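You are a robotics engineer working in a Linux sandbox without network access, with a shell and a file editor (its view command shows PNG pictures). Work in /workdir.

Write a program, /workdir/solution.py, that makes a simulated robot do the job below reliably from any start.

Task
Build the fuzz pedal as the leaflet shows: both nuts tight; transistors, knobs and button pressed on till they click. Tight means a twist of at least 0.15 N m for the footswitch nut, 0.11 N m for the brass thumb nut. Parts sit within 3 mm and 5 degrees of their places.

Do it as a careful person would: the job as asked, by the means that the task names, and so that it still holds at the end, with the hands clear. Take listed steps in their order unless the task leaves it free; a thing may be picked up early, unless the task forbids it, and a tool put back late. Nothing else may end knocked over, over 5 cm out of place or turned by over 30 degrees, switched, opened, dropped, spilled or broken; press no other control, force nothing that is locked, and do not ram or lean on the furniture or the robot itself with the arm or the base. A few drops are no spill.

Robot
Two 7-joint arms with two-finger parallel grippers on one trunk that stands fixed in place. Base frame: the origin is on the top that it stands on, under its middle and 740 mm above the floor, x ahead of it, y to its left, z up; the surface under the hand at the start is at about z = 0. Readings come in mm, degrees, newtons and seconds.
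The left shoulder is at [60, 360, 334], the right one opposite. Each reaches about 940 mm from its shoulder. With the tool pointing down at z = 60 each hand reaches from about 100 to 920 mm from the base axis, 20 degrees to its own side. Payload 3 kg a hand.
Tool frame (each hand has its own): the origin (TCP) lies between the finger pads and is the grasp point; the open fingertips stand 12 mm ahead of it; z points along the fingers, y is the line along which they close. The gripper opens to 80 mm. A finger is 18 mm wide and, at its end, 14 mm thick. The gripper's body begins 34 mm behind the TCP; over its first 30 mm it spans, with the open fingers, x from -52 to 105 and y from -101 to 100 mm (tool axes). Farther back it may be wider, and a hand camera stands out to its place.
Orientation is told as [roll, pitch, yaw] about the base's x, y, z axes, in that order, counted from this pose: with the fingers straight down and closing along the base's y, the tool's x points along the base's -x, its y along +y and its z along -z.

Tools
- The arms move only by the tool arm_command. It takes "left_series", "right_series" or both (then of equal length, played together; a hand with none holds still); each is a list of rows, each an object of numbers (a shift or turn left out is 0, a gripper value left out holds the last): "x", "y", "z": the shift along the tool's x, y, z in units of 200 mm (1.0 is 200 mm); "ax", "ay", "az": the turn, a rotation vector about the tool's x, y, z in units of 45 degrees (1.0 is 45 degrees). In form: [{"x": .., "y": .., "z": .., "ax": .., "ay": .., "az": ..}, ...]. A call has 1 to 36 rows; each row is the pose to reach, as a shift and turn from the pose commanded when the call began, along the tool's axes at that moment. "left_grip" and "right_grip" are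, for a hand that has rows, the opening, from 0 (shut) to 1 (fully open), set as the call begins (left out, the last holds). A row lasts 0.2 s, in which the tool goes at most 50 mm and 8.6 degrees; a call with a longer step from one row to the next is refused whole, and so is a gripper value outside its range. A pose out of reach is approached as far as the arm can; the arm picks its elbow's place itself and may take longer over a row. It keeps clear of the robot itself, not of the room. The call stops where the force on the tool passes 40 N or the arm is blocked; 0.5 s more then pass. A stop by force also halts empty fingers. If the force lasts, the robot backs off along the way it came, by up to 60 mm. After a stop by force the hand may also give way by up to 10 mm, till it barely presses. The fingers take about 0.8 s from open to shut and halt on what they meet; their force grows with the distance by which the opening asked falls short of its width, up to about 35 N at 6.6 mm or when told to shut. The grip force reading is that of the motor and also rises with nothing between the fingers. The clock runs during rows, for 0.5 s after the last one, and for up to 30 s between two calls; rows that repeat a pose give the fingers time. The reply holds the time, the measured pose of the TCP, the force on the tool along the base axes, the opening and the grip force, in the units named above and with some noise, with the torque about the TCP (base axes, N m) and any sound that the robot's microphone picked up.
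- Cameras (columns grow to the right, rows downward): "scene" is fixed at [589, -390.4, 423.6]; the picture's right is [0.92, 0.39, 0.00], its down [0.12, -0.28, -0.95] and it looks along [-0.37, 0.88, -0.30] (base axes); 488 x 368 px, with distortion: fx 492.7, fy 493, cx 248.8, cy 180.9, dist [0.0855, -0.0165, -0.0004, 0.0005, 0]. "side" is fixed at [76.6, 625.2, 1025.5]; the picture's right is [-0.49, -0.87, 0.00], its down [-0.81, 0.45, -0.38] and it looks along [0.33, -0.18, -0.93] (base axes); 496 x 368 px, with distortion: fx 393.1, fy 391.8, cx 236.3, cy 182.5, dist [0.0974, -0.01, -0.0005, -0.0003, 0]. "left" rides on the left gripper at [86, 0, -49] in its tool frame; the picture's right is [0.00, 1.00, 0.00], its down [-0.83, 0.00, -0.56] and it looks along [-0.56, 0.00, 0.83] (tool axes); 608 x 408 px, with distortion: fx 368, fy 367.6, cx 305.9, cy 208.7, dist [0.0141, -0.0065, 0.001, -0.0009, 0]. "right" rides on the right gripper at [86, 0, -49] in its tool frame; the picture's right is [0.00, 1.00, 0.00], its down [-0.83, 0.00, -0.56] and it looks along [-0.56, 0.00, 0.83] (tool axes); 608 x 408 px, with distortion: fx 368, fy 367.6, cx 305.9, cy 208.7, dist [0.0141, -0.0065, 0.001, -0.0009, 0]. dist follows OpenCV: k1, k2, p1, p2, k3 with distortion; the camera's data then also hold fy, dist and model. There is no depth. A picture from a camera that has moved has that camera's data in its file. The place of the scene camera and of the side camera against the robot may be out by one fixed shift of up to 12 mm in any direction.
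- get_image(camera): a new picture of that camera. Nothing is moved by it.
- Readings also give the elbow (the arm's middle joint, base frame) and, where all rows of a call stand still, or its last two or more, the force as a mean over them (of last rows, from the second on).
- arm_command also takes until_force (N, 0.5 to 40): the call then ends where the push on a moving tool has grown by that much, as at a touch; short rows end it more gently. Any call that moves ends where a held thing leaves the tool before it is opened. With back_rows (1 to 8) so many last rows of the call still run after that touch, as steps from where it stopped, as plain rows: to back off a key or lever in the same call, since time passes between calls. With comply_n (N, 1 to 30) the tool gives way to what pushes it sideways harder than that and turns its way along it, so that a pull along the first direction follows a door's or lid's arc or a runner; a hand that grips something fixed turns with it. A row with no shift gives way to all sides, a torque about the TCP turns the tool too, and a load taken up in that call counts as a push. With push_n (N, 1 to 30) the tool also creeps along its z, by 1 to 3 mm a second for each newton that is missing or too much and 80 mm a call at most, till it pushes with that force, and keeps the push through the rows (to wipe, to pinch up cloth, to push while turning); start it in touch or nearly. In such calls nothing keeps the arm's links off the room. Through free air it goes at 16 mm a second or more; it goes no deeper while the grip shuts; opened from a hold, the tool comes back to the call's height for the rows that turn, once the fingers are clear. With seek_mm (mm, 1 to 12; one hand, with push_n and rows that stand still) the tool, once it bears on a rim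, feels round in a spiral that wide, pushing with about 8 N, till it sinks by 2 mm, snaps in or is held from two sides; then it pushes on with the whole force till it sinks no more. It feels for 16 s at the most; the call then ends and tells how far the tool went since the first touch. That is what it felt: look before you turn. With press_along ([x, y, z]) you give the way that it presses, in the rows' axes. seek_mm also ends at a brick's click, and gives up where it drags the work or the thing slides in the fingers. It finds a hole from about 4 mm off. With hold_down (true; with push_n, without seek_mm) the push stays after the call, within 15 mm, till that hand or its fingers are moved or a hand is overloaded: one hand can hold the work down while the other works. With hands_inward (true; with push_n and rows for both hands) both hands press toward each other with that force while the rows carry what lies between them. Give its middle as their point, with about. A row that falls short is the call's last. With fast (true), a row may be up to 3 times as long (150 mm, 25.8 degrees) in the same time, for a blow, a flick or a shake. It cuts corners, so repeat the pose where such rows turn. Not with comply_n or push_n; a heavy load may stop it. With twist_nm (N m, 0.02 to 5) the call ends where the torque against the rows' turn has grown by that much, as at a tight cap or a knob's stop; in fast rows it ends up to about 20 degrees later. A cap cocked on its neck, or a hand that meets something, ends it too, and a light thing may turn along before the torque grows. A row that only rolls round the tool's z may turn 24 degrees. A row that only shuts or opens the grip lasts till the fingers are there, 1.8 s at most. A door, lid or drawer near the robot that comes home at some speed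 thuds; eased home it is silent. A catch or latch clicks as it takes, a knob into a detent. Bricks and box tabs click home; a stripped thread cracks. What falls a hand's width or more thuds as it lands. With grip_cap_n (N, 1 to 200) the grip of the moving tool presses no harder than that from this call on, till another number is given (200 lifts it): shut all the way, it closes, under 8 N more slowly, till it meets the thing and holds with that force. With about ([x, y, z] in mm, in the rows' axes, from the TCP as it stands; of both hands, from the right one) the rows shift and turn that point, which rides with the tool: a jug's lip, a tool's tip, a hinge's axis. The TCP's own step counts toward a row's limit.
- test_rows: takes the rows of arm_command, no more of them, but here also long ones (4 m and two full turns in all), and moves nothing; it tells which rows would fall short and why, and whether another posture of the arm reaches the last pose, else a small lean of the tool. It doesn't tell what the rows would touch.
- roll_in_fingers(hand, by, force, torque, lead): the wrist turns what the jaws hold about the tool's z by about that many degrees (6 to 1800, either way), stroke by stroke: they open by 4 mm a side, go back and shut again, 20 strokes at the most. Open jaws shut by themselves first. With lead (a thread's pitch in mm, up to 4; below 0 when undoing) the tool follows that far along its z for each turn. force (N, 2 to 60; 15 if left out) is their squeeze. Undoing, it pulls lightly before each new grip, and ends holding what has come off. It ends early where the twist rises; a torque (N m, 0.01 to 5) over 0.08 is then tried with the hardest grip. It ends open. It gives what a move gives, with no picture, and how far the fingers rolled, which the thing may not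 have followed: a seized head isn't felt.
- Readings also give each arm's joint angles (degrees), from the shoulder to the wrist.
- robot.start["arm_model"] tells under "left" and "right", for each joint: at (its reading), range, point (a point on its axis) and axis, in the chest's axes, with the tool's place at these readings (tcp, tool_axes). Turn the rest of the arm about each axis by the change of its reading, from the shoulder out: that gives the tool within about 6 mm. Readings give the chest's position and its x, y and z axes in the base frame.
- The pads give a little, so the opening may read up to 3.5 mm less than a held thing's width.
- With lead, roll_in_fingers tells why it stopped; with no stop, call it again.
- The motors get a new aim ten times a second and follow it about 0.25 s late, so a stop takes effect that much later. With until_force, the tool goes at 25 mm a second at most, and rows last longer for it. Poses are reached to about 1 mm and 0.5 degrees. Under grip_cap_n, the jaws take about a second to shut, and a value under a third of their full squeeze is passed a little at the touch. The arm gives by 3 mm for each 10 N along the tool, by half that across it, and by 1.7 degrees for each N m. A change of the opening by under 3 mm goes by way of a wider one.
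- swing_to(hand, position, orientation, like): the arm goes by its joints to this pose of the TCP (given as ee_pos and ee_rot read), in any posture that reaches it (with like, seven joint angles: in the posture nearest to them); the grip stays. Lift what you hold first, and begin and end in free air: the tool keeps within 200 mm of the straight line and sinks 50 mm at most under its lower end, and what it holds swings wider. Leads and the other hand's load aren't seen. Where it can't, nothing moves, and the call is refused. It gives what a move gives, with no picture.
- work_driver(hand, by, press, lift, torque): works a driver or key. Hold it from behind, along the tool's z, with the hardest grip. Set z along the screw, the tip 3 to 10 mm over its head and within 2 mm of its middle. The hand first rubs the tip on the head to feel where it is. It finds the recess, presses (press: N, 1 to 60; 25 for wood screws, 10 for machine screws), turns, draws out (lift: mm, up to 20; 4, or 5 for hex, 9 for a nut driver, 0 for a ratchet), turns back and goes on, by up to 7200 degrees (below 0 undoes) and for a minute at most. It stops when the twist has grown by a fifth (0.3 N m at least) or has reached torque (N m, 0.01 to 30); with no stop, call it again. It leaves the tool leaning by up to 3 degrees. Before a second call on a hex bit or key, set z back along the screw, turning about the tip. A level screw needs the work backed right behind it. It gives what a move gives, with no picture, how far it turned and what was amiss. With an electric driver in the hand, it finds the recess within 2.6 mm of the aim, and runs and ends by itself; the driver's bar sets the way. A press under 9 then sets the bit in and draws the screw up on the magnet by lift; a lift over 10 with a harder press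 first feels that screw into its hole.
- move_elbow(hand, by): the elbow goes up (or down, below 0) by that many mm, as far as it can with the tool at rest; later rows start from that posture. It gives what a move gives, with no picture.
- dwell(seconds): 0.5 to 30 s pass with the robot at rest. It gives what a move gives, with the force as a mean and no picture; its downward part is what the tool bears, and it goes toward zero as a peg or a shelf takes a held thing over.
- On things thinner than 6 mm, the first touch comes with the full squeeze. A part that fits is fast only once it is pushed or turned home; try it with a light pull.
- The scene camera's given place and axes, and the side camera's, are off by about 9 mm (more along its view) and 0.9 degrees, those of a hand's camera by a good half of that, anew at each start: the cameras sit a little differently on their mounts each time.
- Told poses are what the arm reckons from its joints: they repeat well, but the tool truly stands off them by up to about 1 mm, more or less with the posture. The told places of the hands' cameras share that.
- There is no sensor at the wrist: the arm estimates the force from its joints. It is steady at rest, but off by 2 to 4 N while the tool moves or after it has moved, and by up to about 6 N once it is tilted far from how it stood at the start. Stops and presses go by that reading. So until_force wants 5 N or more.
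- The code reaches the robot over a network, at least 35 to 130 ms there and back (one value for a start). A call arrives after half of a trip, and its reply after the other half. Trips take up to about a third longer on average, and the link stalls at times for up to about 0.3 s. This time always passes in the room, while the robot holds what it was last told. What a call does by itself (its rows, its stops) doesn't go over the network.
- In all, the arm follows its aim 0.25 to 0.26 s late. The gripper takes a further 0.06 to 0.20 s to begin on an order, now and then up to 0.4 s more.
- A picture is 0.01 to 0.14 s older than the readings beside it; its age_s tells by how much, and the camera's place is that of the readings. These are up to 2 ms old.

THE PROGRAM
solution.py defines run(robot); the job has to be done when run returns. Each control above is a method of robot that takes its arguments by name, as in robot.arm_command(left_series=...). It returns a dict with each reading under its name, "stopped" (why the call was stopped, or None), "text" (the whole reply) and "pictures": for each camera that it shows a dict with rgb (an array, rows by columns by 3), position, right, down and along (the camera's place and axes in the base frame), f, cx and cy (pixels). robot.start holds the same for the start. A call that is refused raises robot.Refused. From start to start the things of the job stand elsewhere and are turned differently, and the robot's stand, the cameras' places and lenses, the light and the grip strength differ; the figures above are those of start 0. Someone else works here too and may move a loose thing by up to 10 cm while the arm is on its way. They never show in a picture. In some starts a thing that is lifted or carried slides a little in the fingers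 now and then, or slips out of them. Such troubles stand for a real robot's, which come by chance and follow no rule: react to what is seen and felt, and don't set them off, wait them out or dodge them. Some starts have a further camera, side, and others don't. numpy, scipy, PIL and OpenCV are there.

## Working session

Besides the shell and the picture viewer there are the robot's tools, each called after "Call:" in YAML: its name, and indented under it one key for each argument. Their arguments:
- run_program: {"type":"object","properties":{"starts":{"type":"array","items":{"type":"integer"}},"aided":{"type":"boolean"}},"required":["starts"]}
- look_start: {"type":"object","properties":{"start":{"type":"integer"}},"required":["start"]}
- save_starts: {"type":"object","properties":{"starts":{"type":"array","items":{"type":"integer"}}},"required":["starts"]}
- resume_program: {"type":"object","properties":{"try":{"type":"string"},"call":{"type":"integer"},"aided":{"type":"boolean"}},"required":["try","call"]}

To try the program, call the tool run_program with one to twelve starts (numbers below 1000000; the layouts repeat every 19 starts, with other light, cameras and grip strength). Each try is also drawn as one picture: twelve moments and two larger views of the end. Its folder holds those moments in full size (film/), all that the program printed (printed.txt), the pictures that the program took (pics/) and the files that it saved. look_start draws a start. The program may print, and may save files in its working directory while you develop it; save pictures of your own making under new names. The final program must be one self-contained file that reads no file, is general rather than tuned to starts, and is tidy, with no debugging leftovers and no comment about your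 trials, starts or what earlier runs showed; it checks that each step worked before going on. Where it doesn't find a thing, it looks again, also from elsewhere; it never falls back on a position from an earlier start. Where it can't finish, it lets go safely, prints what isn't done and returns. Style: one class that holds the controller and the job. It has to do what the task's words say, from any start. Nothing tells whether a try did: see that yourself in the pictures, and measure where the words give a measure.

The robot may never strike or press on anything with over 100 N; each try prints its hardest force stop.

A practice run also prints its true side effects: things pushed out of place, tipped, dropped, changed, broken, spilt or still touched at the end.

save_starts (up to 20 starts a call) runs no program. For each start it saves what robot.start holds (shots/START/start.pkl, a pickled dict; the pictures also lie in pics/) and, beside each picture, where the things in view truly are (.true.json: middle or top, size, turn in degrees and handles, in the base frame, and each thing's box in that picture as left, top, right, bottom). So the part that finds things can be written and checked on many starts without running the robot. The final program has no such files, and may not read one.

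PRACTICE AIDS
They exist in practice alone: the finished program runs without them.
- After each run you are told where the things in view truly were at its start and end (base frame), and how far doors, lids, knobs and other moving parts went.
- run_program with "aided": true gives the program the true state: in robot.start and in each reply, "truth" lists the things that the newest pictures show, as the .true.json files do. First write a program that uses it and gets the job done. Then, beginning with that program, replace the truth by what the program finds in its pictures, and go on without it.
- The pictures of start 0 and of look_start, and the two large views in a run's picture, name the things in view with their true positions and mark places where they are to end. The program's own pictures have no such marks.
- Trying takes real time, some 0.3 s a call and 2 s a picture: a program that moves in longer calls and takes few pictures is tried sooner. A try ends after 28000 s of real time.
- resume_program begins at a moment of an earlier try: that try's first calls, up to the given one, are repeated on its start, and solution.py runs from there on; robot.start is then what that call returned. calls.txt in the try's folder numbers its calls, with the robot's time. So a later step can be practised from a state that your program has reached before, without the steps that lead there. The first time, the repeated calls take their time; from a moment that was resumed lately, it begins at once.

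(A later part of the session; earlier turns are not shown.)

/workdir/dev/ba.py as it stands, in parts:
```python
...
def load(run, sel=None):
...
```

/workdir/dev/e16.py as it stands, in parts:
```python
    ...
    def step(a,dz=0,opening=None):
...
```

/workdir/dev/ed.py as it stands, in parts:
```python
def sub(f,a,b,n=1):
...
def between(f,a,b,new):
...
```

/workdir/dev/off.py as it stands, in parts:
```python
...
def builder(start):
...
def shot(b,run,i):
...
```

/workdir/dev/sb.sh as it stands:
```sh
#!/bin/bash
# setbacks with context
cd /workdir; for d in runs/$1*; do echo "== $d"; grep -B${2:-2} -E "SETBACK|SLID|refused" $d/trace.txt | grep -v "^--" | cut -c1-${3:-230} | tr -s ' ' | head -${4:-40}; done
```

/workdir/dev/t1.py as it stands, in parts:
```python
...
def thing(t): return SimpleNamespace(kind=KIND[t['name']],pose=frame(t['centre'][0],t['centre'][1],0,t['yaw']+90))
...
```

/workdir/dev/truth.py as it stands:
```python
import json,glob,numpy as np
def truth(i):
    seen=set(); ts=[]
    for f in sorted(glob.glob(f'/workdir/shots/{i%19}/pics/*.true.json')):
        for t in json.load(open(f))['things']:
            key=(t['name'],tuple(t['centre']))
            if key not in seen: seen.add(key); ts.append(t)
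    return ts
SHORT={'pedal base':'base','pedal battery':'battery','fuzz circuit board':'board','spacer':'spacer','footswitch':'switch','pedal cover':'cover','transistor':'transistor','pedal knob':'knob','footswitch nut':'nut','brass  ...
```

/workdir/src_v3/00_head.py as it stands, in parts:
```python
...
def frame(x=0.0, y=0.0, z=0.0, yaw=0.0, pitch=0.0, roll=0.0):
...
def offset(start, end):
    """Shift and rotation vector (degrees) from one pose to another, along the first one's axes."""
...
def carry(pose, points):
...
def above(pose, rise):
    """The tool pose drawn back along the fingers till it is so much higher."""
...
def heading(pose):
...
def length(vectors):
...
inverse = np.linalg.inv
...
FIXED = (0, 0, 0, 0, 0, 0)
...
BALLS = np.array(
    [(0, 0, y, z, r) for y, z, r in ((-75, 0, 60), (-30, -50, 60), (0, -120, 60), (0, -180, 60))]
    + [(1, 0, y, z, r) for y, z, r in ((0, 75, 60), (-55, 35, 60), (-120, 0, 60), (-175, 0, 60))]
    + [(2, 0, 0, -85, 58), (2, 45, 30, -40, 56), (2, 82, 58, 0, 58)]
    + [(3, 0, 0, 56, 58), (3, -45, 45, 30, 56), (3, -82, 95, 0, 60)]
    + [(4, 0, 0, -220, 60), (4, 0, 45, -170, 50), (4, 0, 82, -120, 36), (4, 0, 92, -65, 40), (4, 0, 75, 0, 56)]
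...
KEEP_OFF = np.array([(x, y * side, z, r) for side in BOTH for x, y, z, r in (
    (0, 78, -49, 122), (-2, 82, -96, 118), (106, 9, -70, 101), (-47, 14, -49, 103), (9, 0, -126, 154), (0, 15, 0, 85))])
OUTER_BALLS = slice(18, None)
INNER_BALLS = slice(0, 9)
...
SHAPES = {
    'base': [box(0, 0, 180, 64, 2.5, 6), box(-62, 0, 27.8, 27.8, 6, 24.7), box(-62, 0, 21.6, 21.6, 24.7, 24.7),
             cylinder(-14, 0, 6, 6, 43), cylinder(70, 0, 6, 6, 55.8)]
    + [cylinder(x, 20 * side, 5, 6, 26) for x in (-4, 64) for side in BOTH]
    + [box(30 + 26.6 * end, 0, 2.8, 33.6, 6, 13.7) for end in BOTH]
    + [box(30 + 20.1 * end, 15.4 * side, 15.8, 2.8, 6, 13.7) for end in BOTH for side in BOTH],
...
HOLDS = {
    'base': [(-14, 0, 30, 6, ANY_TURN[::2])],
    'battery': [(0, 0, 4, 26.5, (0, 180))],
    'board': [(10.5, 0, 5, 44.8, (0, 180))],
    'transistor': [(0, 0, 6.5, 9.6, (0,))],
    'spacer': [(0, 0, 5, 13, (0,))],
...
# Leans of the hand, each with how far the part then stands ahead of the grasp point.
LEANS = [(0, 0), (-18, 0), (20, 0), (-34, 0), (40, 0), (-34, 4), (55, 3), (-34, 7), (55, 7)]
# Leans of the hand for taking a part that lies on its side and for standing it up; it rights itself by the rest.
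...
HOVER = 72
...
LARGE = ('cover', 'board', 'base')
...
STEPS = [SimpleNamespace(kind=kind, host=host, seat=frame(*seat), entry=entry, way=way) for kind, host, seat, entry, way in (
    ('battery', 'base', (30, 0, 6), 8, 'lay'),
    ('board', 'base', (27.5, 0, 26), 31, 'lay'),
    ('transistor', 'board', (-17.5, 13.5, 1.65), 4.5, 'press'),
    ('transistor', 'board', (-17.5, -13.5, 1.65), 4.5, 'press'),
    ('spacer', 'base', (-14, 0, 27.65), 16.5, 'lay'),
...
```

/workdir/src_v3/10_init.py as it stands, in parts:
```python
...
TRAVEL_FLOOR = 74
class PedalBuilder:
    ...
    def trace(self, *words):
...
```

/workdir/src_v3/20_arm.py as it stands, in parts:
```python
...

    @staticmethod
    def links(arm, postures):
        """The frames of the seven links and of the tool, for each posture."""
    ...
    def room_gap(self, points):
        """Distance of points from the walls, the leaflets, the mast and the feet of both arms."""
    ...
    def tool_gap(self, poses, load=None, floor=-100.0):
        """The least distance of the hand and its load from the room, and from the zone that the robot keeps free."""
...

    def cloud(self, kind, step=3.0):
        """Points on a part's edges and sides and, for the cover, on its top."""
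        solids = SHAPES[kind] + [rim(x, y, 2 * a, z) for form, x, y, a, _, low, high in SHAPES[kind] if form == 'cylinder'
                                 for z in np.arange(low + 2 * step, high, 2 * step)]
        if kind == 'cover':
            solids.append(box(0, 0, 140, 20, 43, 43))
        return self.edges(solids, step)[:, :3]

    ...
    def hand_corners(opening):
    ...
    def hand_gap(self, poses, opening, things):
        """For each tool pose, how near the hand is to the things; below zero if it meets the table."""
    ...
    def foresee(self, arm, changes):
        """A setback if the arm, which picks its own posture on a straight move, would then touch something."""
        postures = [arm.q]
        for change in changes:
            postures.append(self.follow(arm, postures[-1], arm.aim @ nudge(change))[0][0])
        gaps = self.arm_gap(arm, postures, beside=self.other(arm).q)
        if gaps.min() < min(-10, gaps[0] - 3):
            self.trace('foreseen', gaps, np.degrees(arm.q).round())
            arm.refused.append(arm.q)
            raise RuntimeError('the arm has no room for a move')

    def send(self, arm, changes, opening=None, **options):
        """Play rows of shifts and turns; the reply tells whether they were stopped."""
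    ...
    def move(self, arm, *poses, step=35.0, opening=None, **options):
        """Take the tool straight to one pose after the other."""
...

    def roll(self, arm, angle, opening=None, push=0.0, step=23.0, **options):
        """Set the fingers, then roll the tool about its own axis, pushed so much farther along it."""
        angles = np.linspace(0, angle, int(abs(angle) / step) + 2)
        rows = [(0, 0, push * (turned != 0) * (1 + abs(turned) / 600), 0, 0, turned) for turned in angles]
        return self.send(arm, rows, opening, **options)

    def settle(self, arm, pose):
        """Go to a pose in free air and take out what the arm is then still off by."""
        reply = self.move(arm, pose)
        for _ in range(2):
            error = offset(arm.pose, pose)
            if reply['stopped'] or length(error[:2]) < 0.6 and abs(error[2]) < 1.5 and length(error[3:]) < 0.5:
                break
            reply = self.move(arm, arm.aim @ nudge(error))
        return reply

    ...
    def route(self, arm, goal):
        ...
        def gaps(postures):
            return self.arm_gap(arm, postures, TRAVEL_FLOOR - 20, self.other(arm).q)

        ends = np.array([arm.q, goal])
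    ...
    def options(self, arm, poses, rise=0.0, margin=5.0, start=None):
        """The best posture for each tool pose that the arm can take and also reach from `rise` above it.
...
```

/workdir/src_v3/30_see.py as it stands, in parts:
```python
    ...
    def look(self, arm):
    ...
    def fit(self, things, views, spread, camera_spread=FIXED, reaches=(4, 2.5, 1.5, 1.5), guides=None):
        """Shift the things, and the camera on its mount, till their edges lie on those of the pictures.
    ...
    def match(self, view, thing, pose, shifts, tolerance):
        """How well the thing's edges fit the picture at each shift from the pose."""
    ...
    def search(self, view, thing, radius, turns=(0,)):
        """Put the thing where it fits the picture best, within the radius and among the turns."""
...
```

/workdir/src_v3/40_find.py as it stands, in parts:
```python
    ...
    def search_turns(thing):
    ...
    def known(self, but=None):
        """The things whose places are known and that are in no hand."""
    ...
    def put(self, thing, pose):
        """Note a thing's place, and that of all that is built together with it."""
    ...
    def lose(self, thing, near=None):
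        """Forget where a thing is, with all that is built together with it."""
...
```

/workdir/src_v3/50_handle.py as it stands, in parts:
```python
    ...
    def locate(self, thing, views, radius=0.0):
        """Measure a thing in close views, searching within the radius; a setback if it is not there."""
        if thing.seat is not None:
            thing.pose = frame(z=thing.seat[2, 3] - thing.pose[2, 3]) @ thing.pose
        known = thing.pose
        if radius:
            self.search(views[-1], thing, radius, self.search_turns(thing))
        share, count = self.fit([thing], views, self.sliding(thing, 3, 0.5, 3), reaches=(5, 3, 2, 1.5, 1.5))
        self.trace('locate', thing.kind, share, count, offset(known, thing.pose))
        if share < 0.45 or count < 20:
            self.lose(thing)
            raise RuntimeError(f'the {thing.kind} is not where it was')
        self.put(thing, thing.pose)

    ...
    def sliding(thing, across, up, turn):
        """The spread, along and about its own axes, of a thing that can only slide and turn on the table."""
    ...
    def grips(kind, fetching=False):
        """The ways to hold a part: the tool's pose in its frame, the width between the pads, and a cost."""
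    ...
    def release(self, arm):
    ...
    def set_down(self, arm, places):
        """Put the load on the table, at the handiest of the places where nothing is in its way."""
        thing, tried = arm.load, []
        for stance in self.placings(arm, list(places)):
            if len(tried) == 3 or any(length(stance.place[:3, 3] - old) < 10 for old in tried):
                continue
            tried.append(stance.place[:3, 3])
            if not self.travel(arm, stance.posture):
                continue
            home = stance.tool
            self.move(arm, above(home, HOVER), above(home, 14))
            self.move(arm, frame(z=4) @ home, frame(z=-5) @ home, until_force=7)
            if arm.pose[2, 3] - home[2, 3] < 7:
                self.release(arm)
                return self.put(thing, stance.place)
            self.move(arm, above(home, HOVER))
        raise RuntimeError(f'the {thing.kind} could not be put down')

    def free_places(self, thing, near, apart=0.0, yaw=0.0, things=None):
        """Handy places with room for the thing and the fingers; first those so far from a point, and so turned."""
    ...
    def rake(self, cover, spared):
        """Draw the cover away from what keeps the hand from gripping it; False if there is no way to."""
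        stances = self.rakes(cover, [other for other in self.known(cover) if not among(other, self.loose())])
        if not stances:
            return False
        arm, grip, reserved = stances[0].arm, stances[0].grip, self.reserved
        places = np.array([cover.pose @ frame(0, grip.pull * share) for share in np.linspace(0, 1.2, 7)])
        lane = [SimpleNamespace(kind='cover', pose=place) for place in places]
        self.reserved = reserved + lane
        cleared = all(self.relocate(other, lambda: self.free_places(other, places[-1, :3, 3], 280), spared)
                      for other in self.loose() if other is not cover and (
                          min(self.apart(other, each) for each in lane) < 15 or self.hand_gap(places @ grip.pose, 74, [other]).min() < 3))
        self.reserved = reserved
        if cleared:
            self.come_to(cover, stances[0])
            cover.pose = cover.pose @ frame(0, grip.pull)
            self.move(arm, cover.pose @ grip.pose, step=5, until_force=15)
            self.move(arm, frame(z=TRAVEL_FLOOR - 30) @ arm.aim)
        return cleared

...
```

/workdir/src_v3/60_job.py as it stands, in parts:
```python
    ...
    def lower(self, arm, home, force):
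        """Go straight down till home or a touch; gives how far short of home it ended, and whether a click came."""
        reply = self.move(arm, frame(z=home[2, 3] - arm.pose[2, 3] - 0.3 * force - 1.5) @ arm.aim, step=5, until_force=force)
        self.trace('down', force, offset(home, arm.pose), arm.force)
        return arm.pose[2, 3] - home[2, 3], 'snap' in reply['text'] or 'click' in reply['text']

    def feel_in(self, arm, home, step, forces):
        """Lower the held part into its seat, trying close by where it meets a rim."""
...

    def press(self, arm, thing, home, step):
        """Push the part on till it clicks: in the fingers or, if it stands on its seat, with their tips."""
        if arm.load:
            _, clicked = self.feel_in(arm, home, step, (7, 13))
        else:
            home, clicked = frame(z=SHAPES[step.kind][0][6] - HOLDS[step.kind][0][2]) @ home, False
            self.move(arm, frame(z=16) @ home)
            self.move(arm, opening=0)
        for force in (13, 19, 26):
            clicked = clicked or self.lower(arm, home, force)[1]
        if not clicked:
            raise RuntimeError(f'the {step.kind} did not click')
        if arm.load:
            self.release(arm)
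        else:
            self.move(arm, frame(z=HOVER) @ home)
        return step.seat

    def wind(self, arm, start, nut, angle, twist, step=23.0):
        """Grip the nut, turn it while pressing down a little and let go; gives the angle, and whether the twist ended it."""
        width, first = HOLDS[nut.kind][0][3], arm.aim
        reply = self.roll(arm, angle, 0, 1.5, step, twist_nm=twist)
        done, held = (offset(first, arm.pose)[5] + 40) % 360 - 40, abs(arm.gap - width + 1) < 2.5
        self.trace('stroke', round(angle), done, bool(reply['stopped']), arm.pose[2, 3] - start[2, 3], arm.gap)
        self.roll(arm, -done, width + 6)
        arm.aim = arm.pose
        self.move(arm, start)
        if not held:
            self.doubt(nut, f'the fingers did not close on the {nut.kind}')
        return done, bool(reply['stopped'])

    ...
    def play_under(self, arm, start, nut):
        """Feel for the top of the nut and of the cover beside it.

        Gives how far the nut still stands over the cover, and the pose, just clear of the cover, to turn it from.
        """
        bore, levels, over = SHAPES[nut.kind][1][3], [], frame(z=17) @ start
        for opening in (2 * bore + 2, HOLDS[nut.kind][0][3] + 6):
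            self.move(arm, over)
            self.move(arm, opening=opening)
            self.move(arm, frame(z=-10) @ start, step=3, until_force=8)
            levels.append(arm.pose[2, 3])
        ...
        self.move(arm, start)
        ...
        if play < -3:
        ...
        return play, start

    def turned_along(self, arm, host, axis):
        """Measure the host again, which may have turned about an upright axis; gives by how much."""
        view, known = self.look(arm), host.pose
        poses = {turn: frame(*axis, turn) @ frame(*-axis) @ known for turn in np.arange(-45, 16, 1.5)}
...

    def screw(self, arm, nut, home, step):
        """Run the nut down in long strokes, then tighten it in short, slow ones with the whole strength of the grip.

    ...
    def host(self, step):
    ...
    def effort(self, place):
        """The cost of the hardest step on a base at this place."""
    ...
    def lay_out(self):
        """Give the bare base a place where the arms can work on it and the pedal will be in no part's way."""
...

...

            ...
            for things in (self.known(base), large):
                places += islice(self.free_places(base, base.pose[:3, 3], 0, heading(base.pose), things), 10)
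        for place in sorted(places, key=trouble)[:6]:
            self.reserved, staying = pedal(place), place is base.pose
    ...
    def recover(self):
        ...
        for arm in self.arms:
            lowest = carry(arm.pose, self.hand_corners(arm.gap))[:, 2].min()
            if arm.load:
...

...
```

View /workdir/pics/s.png

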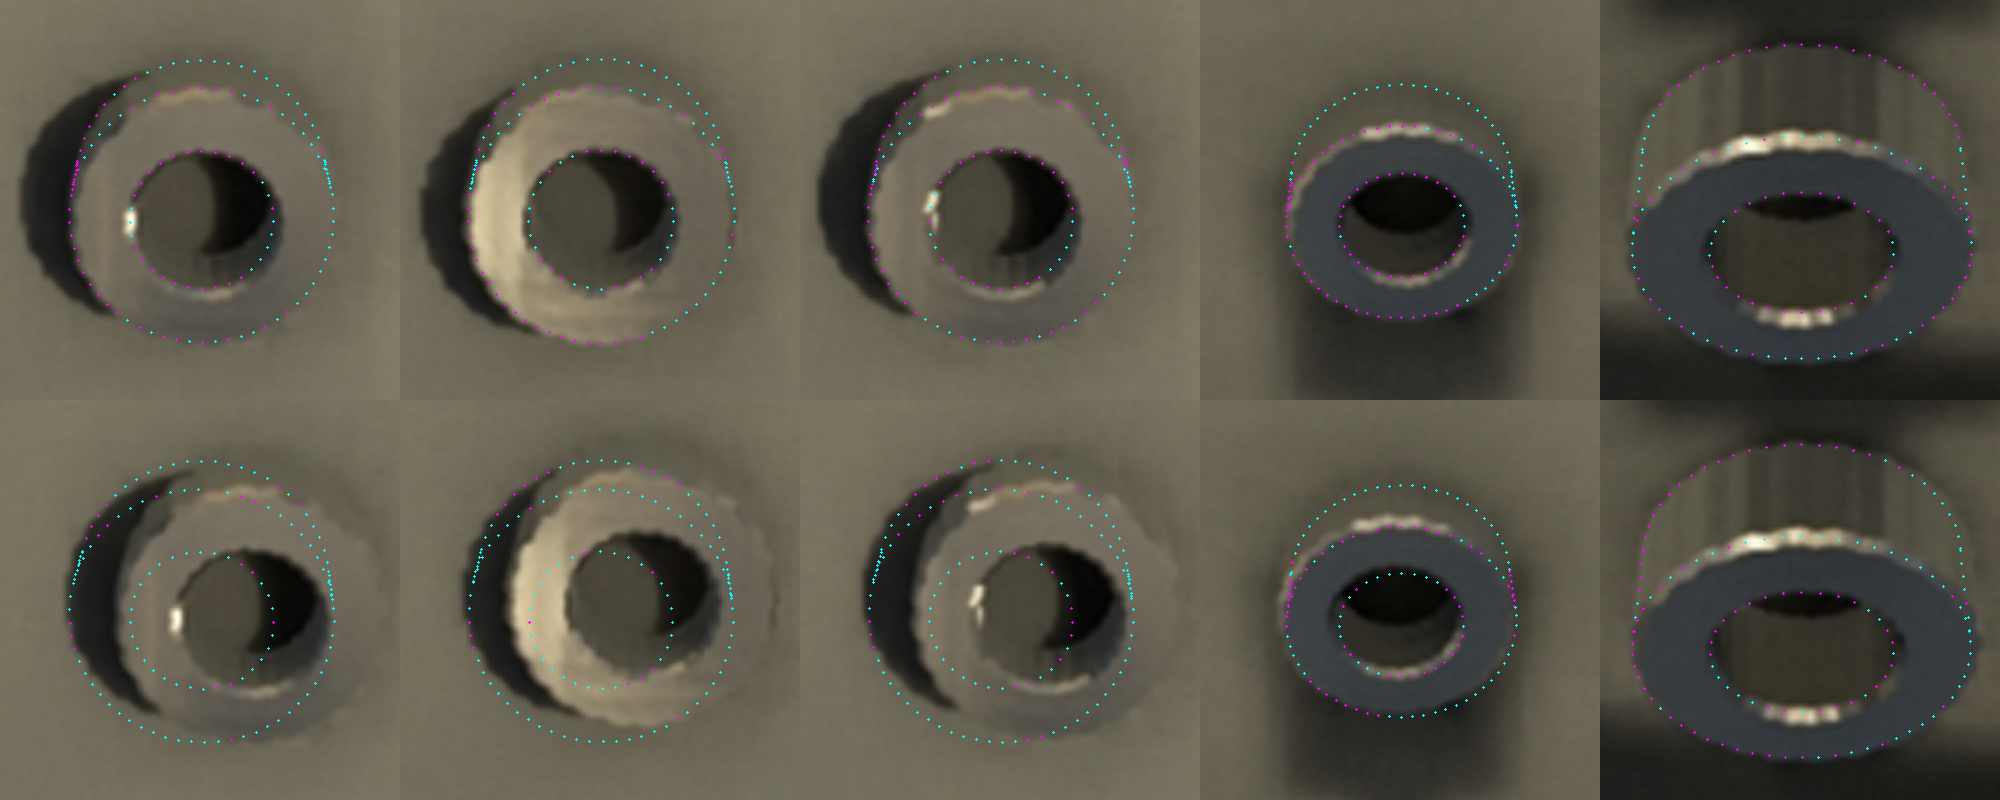

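```bash
cd /workdir; bash dev/sb.sh 052_start123 3 150 40; python - <<'E'
exec(open('/workdir/dev/off.py').read())
import re
for run in ('052_start113','052_start123'):
    b=builder(int(run[9:]))
    i=[int(re.search(r' p(\d+)\]',l).group(1)) for l in open(f'runs/{run}/trace.txt') if 'base is not where' in l][0]
    for k in range(i-7,i+1):
        v=shot(b,run,k); t=b.things[0]
        print(run,k,t.pose is not None and (t.pose[:3,3],round(heading(t.pose))),[(u['centre'],u['yaw']+90) for u in v.truth if u['name']=='pedal base'])
E
```

```text
== runs/052_start123
[161s #83 p29] gripped [-0.12 -0.11 -0.02 -0.2 -0.2 -0.08] 26.00 [ 1.6 -0.2 0.7]
[161s #84 p29] true in hand [ 1.8 0.3 -0.4] tilt 0 yaw -1
[161s #84 p30] in hand 0.66 49 [-0. -0.2 -0.63 0. -0. -0.04]
[174s #91 p30] SETBACK the battery is out of reach
[218s #112 p36] in hand 1.00 49 [ 0.01 0.21 0.62 -0. -0. 0.15]
[224s #116 p36] true in hand [-0.5 -1.1 -0.2] tilt 0 yaw 0
[224s #116 p37] locate base 0.28 900 [ 0.19 1.42 -0.24 -0. 0. 6.65]
[224s #116 p37] SETBACK the base is not where it was
[472s #297 p89] true in hand [ 2.5 0.9 -0.5] tilt 0 yaw -179
[472s #297 p90] locate base 0.76 921 [-0.06 -0.09 -0.46 -0. -0. 0.03]
[472s #297 p90] grip footswitch 0.30 0.79 3.02 [-0.91 -0.05 0.63 -0.02 4.46 -0. ]
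[472s #297 p90] SETBACK the footswitch has slid in the fingers
052_start113 28 (array([458.98, 731.36,  -0.81]), -1) [([459.0, 733.0, 29.0], 0.0)]
052_start113 29 (array([380. , 639.5,   0. ]), 59) [([377.0, 642.0, 29.0], 75.0)]
052_start113 30 (array([380. , 639.5,   0. ]), 59) [([377.0, 642.0, 29.0], 75.0)]
052_start113 31 (array([380. , 639.5,   0. ]), 59) [([377.0, 642.0, 29.0], 75.0)]
052_start113 32 (array([380. , 639.5,   0. ]), 59) [([377.0, 642.0, 29.0], 75.0)]
052_start113 33 (array([380. , 639.5,   0. ]), 59) [([377.0, 642.0, 29.0], 75.0)]
052_start113 34 (array([380. , 639.5,   0. ]), 59) [([377.0, 642.0, 29.0], 75.0)]
052_start113 35 (array([380. , 639.5,   0. ]), 59) [([377.0, 642.0, 29.0], 75.0)]
052_start123 30 (array([362.35, 453.98,   0.  ]), 23) [([362.0, 454.0, 29.0], 23.0)]
052_start123 31 (array([362.35, 453.98,   0.  ]), 23) [([362.0, 454.0, 29.0], 23.0)]
052_start123 32 (array([363.15, 455.37,   0.15]), 23) [([362.0, 454.0, 29.0], 23.0)]
052_start123 33 (array([363.02, 455.46,   0.02]), 23) [([362.0, 454.0, 29.0], 23.0)]
052_start123 34 (array([410. ,  21.5,   0. ]), 83) [([405.0, 21.0, 29.0], 97.0)]
052_start123 35 (array([410. ,  21.5,   0. ]), 83) [([405.0, 21.0, 29.0], 97.0)]
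052_start123 36 (array([410. ,  21.5,   0. ]), 83) [([405.0, 21.0, 29.0], 97.0)]
052_start123 37 (array([410. ,  21.5,   0. ]), 83) [([405.0, 21.0, 29.0], 97.0)]
```

```bash
cd /workdir; awk '/STEP battery/{f=1} f' runs/052_start123/trace.txt | grep -v "true in\|gripped\|in hand\|locate" | sed -n '1,14p' | cut -c1-200 | tr -s ' '; grep "room\|found b\|found cover" runs/052_start123/trace.txt | head -12 | cut -c1-120; cat dev/t5.py; cat dev/ed.py
```

```text
[86s #50 p21] ==== STEP battery
[86s #50 p21] pick battery left 2.79 [ 0. 0. 16. 0. 180. 0.]
[134s #64 p24] pick battery left 3.92 [ 0. 0. 16. 0. 180. 0.]
[151s #77 p27] pick battery left 3.92 [ 0. 0. 16. 0. 180. 0.]
[174s #91 p30] SETBACK the battery is out of reach
[174s #91 p30] pick base left 6.04 [ -14. 0. 42. 127.28 -127.28 -0. ]
[202s #100 p33] swing ended elsewhere left [-115. 19. 65. -120. -22. 127. 39.] [-111. 16. 60. -121. -18. 128. 36.]
[205s #101 p33] swing ended elsewhere left [ -90. 19. 42. -137. -25. 149. 115.] [ -86. 18. 38. -138. -22. 150. 112.]
[211s #105 p33] pick battery left 3.95 [ 0. 0. 16. 180. -0. 0.]
[224s #116 p37] SETBACK the base is not where it was
[238s #125 p38] swing ended elsewhere left [ -50. -3. 21. -136. 10. 128. 9.] [ -44. -3. 15. -135. 10. 128. 10.]
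[243s #128 p39] swing ended elsewhere right [ 32. -10. -3. -115. -1. 116. -38.] [ 28. -10. 1. -115. 0. 116. -39.]
[254s #134 p41] survey 4 ['l', 'l', 'r', 'l'] [ 0 0 2 13 74]
[254s #134 p41] found base 0.59 [406.98 21.1 0. ] 96.61 True
[12s #9 p1] room 550.50 [522.  244.5   2. ] 0.92
[47s #33 p13] found cover 0.90 [350.91 283.83   0.  ] -22.79 True
[47s #33 p13] found board 0.72 [305.19 130.56   0.  ] -92.63 True
[47s #33 p13] found base 0.62 [358.28 459.04   0.  ] 22.71 True
[86s #50 p21] room 556.50 [526.  238.5   1. ] 3.84
[86s #50 p21] found cover 0.86 [356.77 279.78   0.  ] -22.59 True
[86s #50 p21] found board 0.72 [311.16 126.58   0.  ] -92.57 True
[86s #50 p21] found base 0.58 [362.35 453.98   0.  ] 22.85 True
[86s #50 p21] found battery 0.89 [422.15 -17.25   0.  ] -10.46 True
[86s #50 p21] found button 0.81 [416.41 165.5    0.  ] -0.00 True
[254s #134 p41] found base 0.59 [406.98  21.1    0.  ] 96.61 True
exec(open('/workdir/dev/off.py').read())
class Mock(PedalBuilder):
    def trace(self,*w):
        if w[0]=='SETBACK': self.out.append(f'\n   SETBACK {w[1]}\n  ')
    def travel(self,arm,goal):
        o=self.other(arm); o.q=o.parked
        p=self.route(arm,goal)
        if p is None: self.out.append('NOWAY'); arm.refused.append(goal); return False
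        if arm.load:
            tr=self.links(arm,np.vstack([np.linspace(a,b,12) for a,b in zip(p,p[1:])]))[:,7]
            tilt=np.degrees(np.arccos((tr@arm.load.grip)[:,2,2].min())); z=(tr@arm.load.grip)[:,2,3].max()
            if tilt>15 or z>200: self.out.append(f'(tilt{tilt:.0f} z{z:.0f})')
        arm.q=goal; arm.pose=arm.aim=self.links(arm,goal)[0,7]; return True
    def pick(self,plan):
        t,arm=plan.thing,plan.take.arm; self.put(t,plan.take.place); self.reach(arm,self.vantage(arm,plan.take.posture,t)); arm.q=plan.take.posture
        t.grip=inverse(plan.take.grip.pose); t.origin=t.pose; arm.load=t; arm.gap=t.width=plan.take.grip.width; self.last=plan
    def set_down(self,arm,places):
        s=self.placings(arm,places)
        if not s: raise RuntimeError('no placing')
        self.reach(arm,s[0].posture); t,arm.load=arm.load,None; g=self.last.take.grip.pose
        self.out.append(f'\n   shift {t.kind} {t.pose[:2,3].round()} {heading(t.pose):.0f} -> {s[0].place[:2,3].round()} {heading(s[0].place):.0f} {arm.name} c{self.last.cost:.0f} lean {np.degrees(np.arccos(-g[2,2])):.0f} at {g[:3,3].round()}\n  '); self.put(t,s[0].place)
    def come_to(self,t,st):
        self.reach(st.arm,self.vantage(st.arm,st.posture,t)); st.arm.q=st.posture; st.arm.aim=st.tool; self.out.append(f'RAKE {t.kind} {st.arm.name} c{st.cost:.0f} {offset(np.eye(4),st.grip.pose).round()} lean {np.degrees(np.arccos(-st.tool[2,2])):.0f}')
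    def move(self,*a,**k): pass
    def find_missing(self): pass
    def recover(self):
        for a in self.arms:
            if a.load: t,a.load=a.load,None; self.put(t,t.origin)
    def do_step(self,step):
        if step is STEPS[0]: self.lay_out()
        arm=self.fetch(step); t=arm.load; host=self.host(step); S=self.placings(arm,[host.pose@step.seat])
        if not S: raise RuntimeError('no stance')
        ex=''
        if step.way=='screw':
            S=sorted(S[:8],key=lambda e:e.cost-np.ptp(self.roll_room(arm,e.posture,e.tool))/40); ex=f'/{np.ptp(self.roll_room(arm,S[0].posture,S[0].tool))}'
        self.reach(arm,self.vantage(arm,S[0].posture,host)); v=self.blank(arm); v.tool=arm.pose; n=len(self.outline(v,host)[0])
        arm.q=S[0].posture; arm.load=None; t.seat=host.seat@step.seat; self.put(host,host.pose); self.out.append(f'{arm.name[0]}{self.last.cost:.0f}{ex}'+(f'[see{n}]' if n<80 else ''))
for s in map(int,sys.argv[1:]) if sys.argv[1:] else range(19):
    b=world(s); b.__class__=Mock; b.out=[]; t0=time.time()
    for a in b.arms: a.q=a.parked
    for step in STEPS:
        if not [t for t in b.things if t.kind==step.kind and t.seat is None]: b.out.append('MISSING'); continue
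        for a in b.arms: a.refused.clear()
        ATTEMPTS=2
        if b.persist(b.do_step,step):
            t=[t for t in b.things if t.kind==step.kind and t.seat is None][0]; b.out.append(f'FAILED {t.pose[:2,3]}'); t.seat=b.host(step).seat@step.seat; b.put(b.things[0],b.things[0].pose)
    print(s,*b.out,f'({time.time()-t0:.0f}s)',flush=True)
def sub(f,a,b,n=1):
    f={'H':'00_head','I':'10_init','A':'20_arm','S':'30_see','F':'40_find','G':'50_handle','J':'60_job'}.get(f,f); f=f if '/' in f else f'/workdir/src/{f}.py'
    s=open(f).read(); assert s.count(a)>=1,(f,a); open(f,'w').write(s.replace(a,b) if n==0 else s.replace(a,b,n))
def between(f,a,b,new):
    f={'H':'00_head','I':'10_init','A':'20_arm','S':'30_see','F':'40_find','G':'50_handle','J':'60_job'}.get(f,f); f=f if '/' in f else f'/workdir/src/{f}.py'
    s=open(f).read(); i=s.index(a); j=s.index(b,i) if b else len(s); open(f,'w').write(s[:i]+new+s[j:])
```

```bash
cd /workdir; cat > dev/t30.py <<'E'
exec(open('/workdir/dev/off.py').read())
b=builder(123); v=shot(b,'052_start123',22); S=pickle.load(open(sorted(glob.glob('runs/052_start123/state_*.pkl'))[0],'rb')); b.wall,b.leaflet=S['wall'],S['leaflet']
for a in b.arms: a.q=a.parked
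for t in b.known(): print(t.kind,t.pose[:2,3].round(),end='; ')
base=b.things[0]; print('\neffort',b.effort(base.pose))
seat=base.pose@STEPS[0].seat; bat=b.things[1]
for g in b.grips('battery'):
    print([(t.kind,b.hand_gap([seat@g.pose],31.5,[t]).round(1)) for t in b.known(bat) if b.hand_gap([seat@g.pose],31.5,[t])[0]<10],[[round(c,1) for c,_,_ in b.options(a,[seat@g.pose],HOVER)] for a in b.arms])
E
python dev/t30.py
```

```text
base [362. 454.]; battery [422. -17.]; board [311. 127.]; transistor [489. 253.]; transistor [232.  86.]; spacer [192. 178.]; spacer [258.  31.]; footswitch [207. -73.]; cover [357. 280.]; thumb nut [239. 218.]; footswitch nut [218. 360.]; knob [364. 187.]; knob [ 69. 171.]; button [416. 166.]; guitar knob [ 367. -135.]; guitar knob [ 302. -136.]; guitar knob [ 237. -136.]; guitar switch tip [ 437. -135.]; 
effort 99.0
[('base', array([3.2]))] [[], []]
[('base', array([3.2]))] [[], []]
```

```bash
cd /workdir; cat > dev/t30.py <<'E'
src=open('/workdir/dev/t5.py').read(); exec(src[:src.index('for s in map(int')])
b=builder(123); v=shot(b,'052_start123',22); S=pickle.load(open(sorted(glob.glob('runs/052_start123/state_*.pkl'))[0],'rb')); b.wall,b.leaflet=S['wall'],S['leaflet']
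class M(Mock):
    def relocate(self,t,f,s=()):
        r=super().relocate(t,f,s); print('relocate',t.kind,r,[ (p.pose[:2,3].round(),round(heading(p.pose))) for p in self.reserved[:1]]); return r
b.__class__=M; b.out=[]
for a in b.arms: a.q=a.parked; a.calibrated=True
t0=time.time(); b.lay_out(); print(*b.out,time.time()-t0)
E
python dev/t30.py; awk '/STEP battery/{f=1} f' runs/052_start123/trace.txt | grep "locate battery" | head -6 | cut -c1-100;  python - <<'E'
import pickle
for i in (22,25,28,31,34):
    d=pickle.load(open(f'/workdir/runs/052_start123/shot_{i:03d}.pkl','rb')); print(i,d['things'][1]['pose'][:2,3].round())
E
```

```text
9.365437030792236
[120s #52 p22] locate battery 0.86 98 [ 1.11  1.23 -0.23  0.    0.    0.37]
[121s #54 p23] locate battery 0.58 196 [ 0.09 -0.57 -0.25  0.    0.   -0.05]
[139s #66 p25] locate battery 0.83 98 [-0.08 -0.28 -0.09 -0.   -0.   -0.5 ]
[140s #68 p26] locate battery 0.72 196 [ 0.34  0.04 -0.21  0.    0.    0.06]
[156s #79 p28] locate battery 0.73 98 [-0.11 -0.33 -0.08  0.    0.   -1.69]
[158s #81 p29] locate battery 0.71 196 [ 0.06 -0.14 -0.05  0.   -0.    0.56]
22 [422. -17.]
25 [410. 366.]
28 [410. 366.]
31 [410. 366.]
34 [410. 366.]
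```

```bash
cd /workdir; cat > dev/t30.py <<'E'
src=open('/workdir/dev/t5.py').read(); exec(src[:src.index('for s in map(int')])
b=builder(123); v=shot(b,'052_start123',22); S=pickle.load(open(sorted(glob.glob('runs/052_start123/state_*.pkl'))[0],'rb')); b.wall,b.leaflet=S['wall'],S['leaflet']
for a in b.arms: a.q=a.parked; a.calibrated=True
base=b.things[0]
large = [thing for thing in b.known(base) if thing.kind in LARGE or thing.kind not in HOLDS]
for things in (b.known(base), large):
    print([(tuple(p[:2,3].round()),round(heading(p)),round(b.effort(p))) for p in islice(b.free_places(base, base.pose[:3, 3], 0, heading(base.pose), things), 14)])
print(base.pose[2,3], [len(f) for f in b.fittings])
t0=time.time()
for y in range(-50,460,50): print(y,[[round(b.effort(frame(x,y,0,yaw))) for yaw in (0,90)] for x in (200,270,340,410)])
print(time.time()-t0)
E
python dev/t30.py | sed 's/np.float64//g'
```

```text
[(((335.0), (426.0)), -7, 99), (((335.0), (426.0)), 173, 99), (((365.0), (442.0)), 23, 99), (((365.0), (412.0)), -37, 99), (((365.0), (412.0)), 143, 99), (((275.0), (442.0)), -7, 99), (((395.0), (442.0)), -7, 99), (((275.0), (442.0)), 173, 99), (((380.0), (442.0)), -157, 99), (((425.0), (442.0)), 23, 99), (((425.0), (426.0)), -37, 99), (((305.0), (426.0)), -37, 99), (((320.0), (442.0)), 143, 99), (((335.0), (412.0)), -157, 99)]
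[(((335.0), (412.0)), -7, 99), (((335.0), (412.0)), 173, 99), (((290.0), (442.0)), -7, 99), (((380.0), (442.0)), -7, 99), (((365.0), (442.0)), 23, 99), (((380.0), (412.0)), -37, 99), (((290.0), (442.0)), 173, 99), (((365.0), (412.0)), 143, 99), (((380.0), (442.0)), -157, 99), (((275.0), (442.0)), 23, 99), (((215.0), (156.0)), 83, 1), (((215.0), (156.0)), -97, 1), (((410.0), (82.0)), 83, 0), (((305.0), (412.0)), -157, 99)]
0.0 [2, 2, 14, 6, 6, 10, 4, 2, 24, 24, 20, 14, 24]
-50 [[99, 2], [2, 3], [1, 1], [99, 0]]
0 [[99, 3], [1, 1], [0, 0], [99, 0]]
50 [[99, 1], [0, 1], [0, 0], [99, 0]]
100 [[1, 0], [0, 0], [0, 0], [99, 0]]
150 [[1, 99], [0, 0], [0, 0], [99, 0]]
200 [[99, 99], [1, 0], [0, 0], [99, 0]]
250 [[99, 99], [99, 1], [0, 0], [99, 0]]
300 [[99, 99], [99, 99], [0, 0], [99, 2]]
350 [[99, 99], [99, 99], [1, 99], [99, 2]]
400 [[99, 99], [99, 99], [99, 99], [99, 99]]
450 [[99, 99], [99, 99], [99, 99], [99, 99]]
20.1504385471344
```

```bash
cd /workdir; rm -rf src_v4; cp -r src src_v4; sed -n '/def follow/,/def room_gap/p' src/20_arm.py; grep -n "floor" src/*.py | cut -c1-170
```

```text
    def follow(self, arm, postures, poses):
        """The postures that the arm takes on a short straight move to the poses, and whether it gets there."""
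        postures = np.atleast_2d(postures).copy()
        for _ in range(10):
            frames = self.links(arm, postures)
            tool = frames[:, 7]
            turn = Rotation.from_matrix(poses[..., :3, :3] @ tool[:, :3, :3].transpose(0, 2, 1)).as_rotvec()
            error = np.c_[(poses[..., :3, 3] - tool[:, :3, 3]) / 300, turn]
            axes = frames[:, :7, :3, 2]
            rates = np.concatenate([np.cross(axes, tool[:, None, :3, 3] - frames[:, :7, :3, 3]) / 300, axes], 2)
            step = rates @ np.linalg.solve(rates.transpose(0, 2, 1) @ rates + 1e-4 * np.eye(6), error[..., None])
            step = step[..., 0] * np.minimum(1, 0.3 / (np.abs(step).max(1) + 1e-9))
            postures += step
            if np.abs(error).max() < 1e-3:
                break
        inside = ((postures > arm.low + 0.015) & (postures < arm.high - 0.015)).all(1)
        return postures, inside & (np.abs(error).max(1) < 3e-3)

    def balls(self, arm, postures):
        frames = self.links(arm, postures)[:, BALLS[:, 0].astype(int)]
        return (frames[..., :3, :3] @ BALLS[:, 1:4, None])[..., 0] + frames[..., :3, 3]

    # ---------------------------------------------------------------- clearances

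    def room_gap(self, points):
src/20_arm.py:116:    def tool_gap(self, poses, load=None, floor=-100.0):
src/20_arm.py:120:        gaps = np.minimum(self.room_gap(balls), balls[..., 2] - floor) - hand[:, 4]
src/20_arm.py:125:            gaps.append(np.minimum(self.room_gap(points) + 8, points[..., 2] - floor))
src/20_arm.py:128:    def arm_gap(self, arm, postures, floor=-100.0, beside=None):
src/20_arm.py:129:        """The least distance of the arm from the room and the robot, and of the hand and its load from a floor.
src/20_arm.py:144:        return np.minimum(gap, self.tool_gap(self.links(arm, postures)[:, 7], arm.load, floor))
src/50_handle.py:256:        floor = np.ones((500, 500), np.uint8)
src/50_handle.py:259:            cv2.fillConvexPoly(floor, cv2.convexHull(cells.astype(np.int32)), 0)
src/50_handle.py:260:        floor = 3 * cv2.distanceTransform(floor, cv2.DIST_L2, 5)
src/50_handle.py:268:        room = floor[rows, columns].min(1)
```

```bash
cd /workdir; python - <<'E'
exec(open('dev/ed.py').read())
sub('H',"(106, 9, -70, 101)","(106, 9, -70, 105)")
sub('H',"(-34, 7), (55, 7)]","(-34, 7), (55, 7), (58, 8)]")
between('A',"    def tool_gap(","    def cloud(",'''    def tool_gap(self, poses, load=None):
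        """The least distance of the hand and its load from the room, and from the zone that the robot keeps free."""
        hand = BALLS[BALLS[:, 0] == 7]
        marks = carry(poses, KEEP_OFF[:, :3])
        gaps = self.room_gap(carry(poses, hand[:, 1:4])) - hand[:, 4]
        gaps[:, -1] += 10
        gaps = [gaps] + [length(marks[..., :2] - arm.shoulder[:2] * (1.07, 0.983)) - KEEP_OFF[:, 3] + 2 for arm in self.arms]
        if load:
            gaps.append(self.room_gap(carry(poses @ load.grip, self.cloud(load.kind, 25))) + 8)
        return np.hstack(gaps).min(1)

    def arm_gap(self, arm, postures, beside=None):
        """The least distance of the arm from the room and the robot; the other arm is parked unless its posture is given."""
        postures = np.atleast_2d(postures)
        balls, radius = self.balls(arm, postures), BALLS[:, 4]
        other, limb = self.other(arm), (BALLS[:, 0] > 0) & (BALLS[:, 0] < 7)
        gap = (np.minimum(self.room_gap(balls[:, limb]), balls[:, limb, 2] - 25) - radius[limb]).min(1)
        folded = np.degrees(postures[:, 3] - 0.3 * postures[:, 4]) + 179
        gap = np.min([gap, self.wall - 60 - balls[:, 0, 1], 5 + 6 * folded], 0)
        for mine, theirs, sizes in ((OUTER_BALLS, balls[:, INNER_BALLS], radius[INNER_BALLS] + 8),
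                                    (slice(4, None), self.balls(other, other.parked if beside is None else beside), radius + 5)):
            own = balls[:, mine]
            square = (own ** 2).sum(2)[:, :, None] + (theirs ** 2).sum(2)[:, None] - 2 * own @ theirs.transpose(0, 2, 1)
            gap = np.minimum(gap, (np.sqrt(square.clip(0)) - radius[mine, None] - sizes).min((1, 2)))
        return np.minimum(gap, self.tool_gap(self.links(arm, postures)[:, 7], arm.load))

    def lowest(self, arm, poses):
        """The height of the lowest point of the hand and its load, at one or more tool poses."""
        points = self.hand_corners(arm.gap)
        if arm.load:
            points = np.vstack([points, carry(arm.load.grip, self.cloud(arm.load.kind, 25))])
        return carry(poses, points)[..., 2].min(-1)

''')
sub('A',"self.arm_gap(arm, postures, beside=self.other(arm).q)","self.arm_gap(arm, postures, self.other(arm).q)")
sub('A',"            return self.arm_gap(arm, postures, TRAVEL_FLOOR - 20, self.other(arm).q)\n","""            heights = self.lowest(arm, self.links(arm, postures)[:, 7])
            return np.minimum(self.arm_gap(arm, postures, self.other(arm).q), heights - TRAVEL_FLOOR + 20)
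""")
between('A',"    def roll(","    def settle(",'''    def roll(self, arm, angle, opening=None, push=0.0, step=23.0, **options):
        """Set the fingers, then roll the tool about its own axis, pushed so much farther along it."""
        angles = np.linspace(0, angle, int(abs(angle) / step) + 2)
        rows = [FIXED] + [(0, 0, push * (1 + abs(turned) / 600), 0, 0, turned) for turned in angles]
        return self.send(arm, rows, opening, **options)

''')
between('G',"        known = thing.pose\n        if radius:","    @staticmethod\n    def sliding",'''        known, fits = thing.pose, []
        for searching in range(2 if radius else 1):
            thing.pose = known
            if searching:
                self.search(views[-1], thing, radius, self.search_turns(thing))
            share, count = self.fit([thing], views, self.sliding(thing, 3, 0.5, 3), reaches=(5, 3, 2, 1.5, 1.5))
            fits.append((share * (count >= 20), thing.pose))
        share, thing.pose = max(fits, key=lambda each: each[0])
        self.trace('locate', thing.kind, share, count, offset(known, thing.pose))
        if share < 0.45:
            self.lose(thing)
            raise RuntimeError(f'the {thing.kind} is not where it was')
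        self.put(thing, thing.pose)

    def swivel(self, view, thing, axis):
        """Measure a thing again that may have turned about an upright axis; gives the share of its edges found."""
        turns = np.arange(-45, 46, 1.5)
        poses = [frame(*axis, turn) @ frame(*-axis) @ thing.pose for turn in turns]
        merits = [self.match(view, thing, pose, np.zeros((1, 3)), 1)[0] for pose in poses] - np.abs(turns) / 500
        thing.pose = poses[merits.argmax()]
        return self.fit([thing], [view], self.sliding(thing, 2, 0, 3), reaches=(5, 3, 2, 1.5, 1.5))[0]

''')
sub('G',"""            home = stance.tool
            self.move(arm, above(home, HOVER), above(home, 14))
            self.move(arm, frame(z=4) @ home, frame(z=-5) @ home, until_force=7)
""","""            thing.pose = arm.pose @ thing.grip
            if thing.kind in LARGE and arm.gap < 10 and self.swivel(self.look(arm), thing, arm.pose[:3, 3]) > 0.5:
                self.trace('swivelled', offset(arm.pose @ thing.grip, thing.pose))
                thing.grip = inverse(arm.pose) @ thing.pose
            home = stance.place @ inverse(thing.grip)
            self.move(arm, above(home, HOVER), above(home, 14))
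            self.move(arm, frame(z=4) @ home, frame(z=-5) @ home, step=2.5, until_force=7)
""")
sub('J',"step=5, until_force=force)","step=2.5, until_force=force)")
between('J',"    def press(","    def wind(",'''    def press(self, arm, thing, home, step):
        """Push the part on till it clicks: in the fingers or, once it stands free and straight, with their tips."""
        clicked = False
        if arm.load:
            clicked = self.feel_in(arm, home, step, (7, 13))[1] or self.lower(arm, home, 13)[1]
            self.release(arm)
        if not clicked:
            top = frame(z=SHAPES[step.kind][0][6] - HOLDS[step.kind][0][2]) @ home
            self.move(arm, frame(z=16) @ top)
            self.move(arm, opening=0)
            clicked = any(self.lower(arm, top, force)[1] for force in (9, 17, 26))
            self.move(arm, frame(z=HOVER) @ top)
        if not clicked:
            raise RuntimeError(f'the {step.kind} did not click')
        return step.seat

''')
sub('J',"self.roll(arm, -done, width + 6)","self.roll(arm, -done, width + 6, -3)")
sub('J',"step=3, until_force=8)","step=1.5, until_force=8)")
between('J',"        view, known = self.look(arm), host.pose","    def screw(",'''        known = host.pose
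        share = self.swivel(self.look(arm), host, axis)
        self.trace('swivel', share, offset(known, host.pose))
        if share < 0.25:
            self.lose(host)
            raise RuntimeError(f'the {host.kind} is not where it was')
        self.put(host, host.pose)
        return -offset(known, host.pose)[5]

''')
sub('J',"""                places += islice(self.free_places(base, base.pose[:3, 3], 0, heading(base.pose), things), 10)
""","""                free = islice(self.free_places(base, base.pose[:3, 3], 0, heading(base.pose), things), 80)
                places += islice((place for place in free if self.effort(place) < 12), 6)
""")
between('J',"            lowest = carry(arm.pose, self.hand_corners","            if arm.load:\n                thing, origin",'''            rise = TRAVEL_FLOOR + 4 - self.lowest(arm, arm.pose)
            if rise > 7:
                if not arm.load:
                    self.move(arm, opening=arm.gap + 6)
                self.move(arm, above(arm.aim, rise))
''')
E
cat dev/all5.sh; time bash dev/all5.sh 2>&1 | cut -c1-190
```

```text
cd /workdir; export OMP_NUM_THREADS=1 OPENBLAS_NUM_THREADS=1; echo ${@:-$(seq 0 18)} | xargs -n1 -P2 sh -c 'timeout 280 python3 dev/t5.py $0 > /tmp/m_$0.txt 2>&1'; for s in ${@:-$(seq 0 18)}; do cat /tmp/m_$s.txt; done | python3 -c "
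import sys,re
s=sys.stdin.read(); s=re.sub(r'\s*\n\s+',' | ',s); s=re.sub(r' +',' ',s).replace('[ ','[').replace('. ',' ').replace('.]',']'); s=re.sub(r' lean (\d+) at \[(\S+) \S+ \S+\]',r' L\1',s); s=re.sub(r'\] -?\d+ ',']',s); print(s.replace('| |','|').replace('shift ','').replace('right ','R').replace('left ','L').replace('footswitch','fs').replace('transistor','tr'))"
0 | base [224 680]-> [170 688]Lc6 L0 | l4 | board [267 398]-> [290 598]Lc9 L40 | l5 (tilt4 z258) l5 | tr [296 226]-> [365 628]Lc6 L20 | l5 l4 l3 | fs [213 314]-> [305 553]Lc11 L40 | l6 l7 l4
1 r5 r2 r3 r3 r3 | spacer [97 52]-> [380 103]Rc7 L34 | r1 | fs [495 -82]-> [200 103]Rc3 L0 | r2 r6 r3/280 (tilt29 z218) | fs nut [494 486]-> [260 88]Lc7 L18 | r4/140 r5 | knob [204 282]-> [3
2 | knob [183 267]-> [350 23]Rc7 L34 | battery [438 264]-> [200 98]Rc5 L0 | r2 | board [319 403]-> [425 68]Rc5 L20 | r3 | tr [209 416]-> [380 98]Rc7 L34 | r3 | tr [496 196]-> [275 263]Rc5 L1
3 | button [195 306]-> [365 -2]Rc9 L34 | battery [435 274]-> [320 118]Rc3 L0 | r3 r4 r3 | tr [473 194]-> [335 298]Rc4 L18 | r3 r2 r2 r5 | cover [378 411]-> [320 358]Rc6 L18 | r6 r3/280 r2/28
4 r7 r5 r3 r3 r2 | spacer [195 294]-> [395 163]Rc6 L34 | r2 r2 r8 | thumb nut [251 396]-> [395 163]Rc4 L18 | r2/280 (tilt1 z221) r3/280 r2 r2 r2 (18s)
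5 r4 r3 r2 l5 l2 l3 l2 r7 r5/280 | fs nut [199 395]-> [350 43]Rc7 L34 | r3/120 r2 l6 r3 (18s)
6 l4 l2 r4 | tr [499 -97]-> [410 43]Rc5 L18 | r3 r2 r2 r2 r6 r3/230 | fs nut [98 219]-> [320 73]Rc7 L34 | r3/280 l4 l3 r3 (19s)
7 r5 r2 r3 r3 r2 r4 r2 r6 r3/130 | fs nut [89 228]-> [335 58]Rc10 L34 | r3/280 r2 | knob [175 314]-> [410 73]Rc14 L34 | r2 l6 (15s)
8 (tilt50 z132) | knob [116 245]-> [245 -17]Rc18 L34 | fs nut [141 195]-> [320 -32]Rc3 L0 | r3 r3 r2 r3 r2 r2 r5 r7 r3/280 r3/280 r2 r3 l8 (29s)
9 (tilt2 z205) | base [362 454]-> [365 43]Lc7 L0 | l3 | board [310 127]-> [410 -47]Lc4 L0 | l3 r4 r6 r2 r2 l4 r7 r2/280 | fs nut [217 359]-> [395 -62]Rc5 L18 | r2/280 r2 | knob [69 172]-> [4
10 | base [188 167]-> [185 163]Rc3 L0 | r3 r4 r3 r4 r2 r2 r2 r6 | thumb nut [404 458]-> [335 148]Lc5 L0 | r4/280 r5/140 r2 | knob [494 389]-> [290 88]Lc6 L0 | r3 | button [412 377]-> [215 13
11 r5 r2 r3 | tr [41 68]-> [320 103]Rc7 L34 | r3 r4 | spacer [164 294]-> [305 88]Rc23 L34 | r2 r4 r5 (tilt9 z224) | thumb nut [442 469]-> [305 88]Lc5 L0 | r4/280 (tilt41 z195) | fs nut [318 
12 r4 r3 r3 r3 r2 r2 r2 r6 | thumb nut [300 414]-> [395 118]Rc3 L18 | r2/280 (tilt29 z186) | fs nut [370 487]-> [275 103]Lc8 L18 | r4/280 r2 r3 | button [168 347]-> [260 103]Lc31 L58 | r3 (2
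13 (tilt37 z263) | battery [168 268]-> [245 -2]Rc20 L18 | r3 r2 r3 r3 r3 r3 r2 r6 r3/260 r3/260 r2 l5 (tilt16 z102) | button [328 401]-> [305 268]Rc5 L18 | r2 (20s)
14 | button [496 230]-> [365 -32]Rc6 L18 | r3 | board [174 58]-> [275 28]Rc2 L0 | r3 r3 r3 r2 | spacer [142 212]-> [410 88]Rc3 L18 | r2 r3 r5 (tilt11 z226) | thumb nut [567 449]-> [410 88]Lc
15 r5 | board [185 264]-> [365 103]Rc5 L0 | r5 r3 r4 r2 r2 r3 r6 r2/280 r2/280 r2 | knob [233 418]-> [380 268]Rc5 L18 | r2 | button [384 455]-> [230 103]Lc6 L0 | r3 (27s)
16 | base [122 129]-> [170 118]Rc5 L0 | r3 r3 r3 r4 r2 r3 | fs [166 5]-> [245 163]Rc3 L0 | r3 | knob [428 351]-> [260 163]Rc3 L18 | thumb nut [421 408]-> [350 103]Lc4 L0 | RAKE cover Lc12 [3
17 | base [289 242]-> [275 188]Rc4 L0 | cover [291 356]-> [335 368]Rc3 L0 | tr [157 294]-> [215 23]Rc23 L55 | (tilt23 z102) | battery [111 216]-> [365 113]Rc9 L18 | r2 (tilt25 z172) | board 
18 | base [461 733]-> [350 718]Lc4 L0 | battery [350 322]-> [350 583]Lc4 L20 | l4 | board [180 375]-> [365 613]Lc18 L55 | l4 | tr [187 265]-> [365 643]Lc11 L40 | l4 | tr [264 483]-> [365 643

real	5m6.309s
user	9m32.319s
sys	0m8.283s
```

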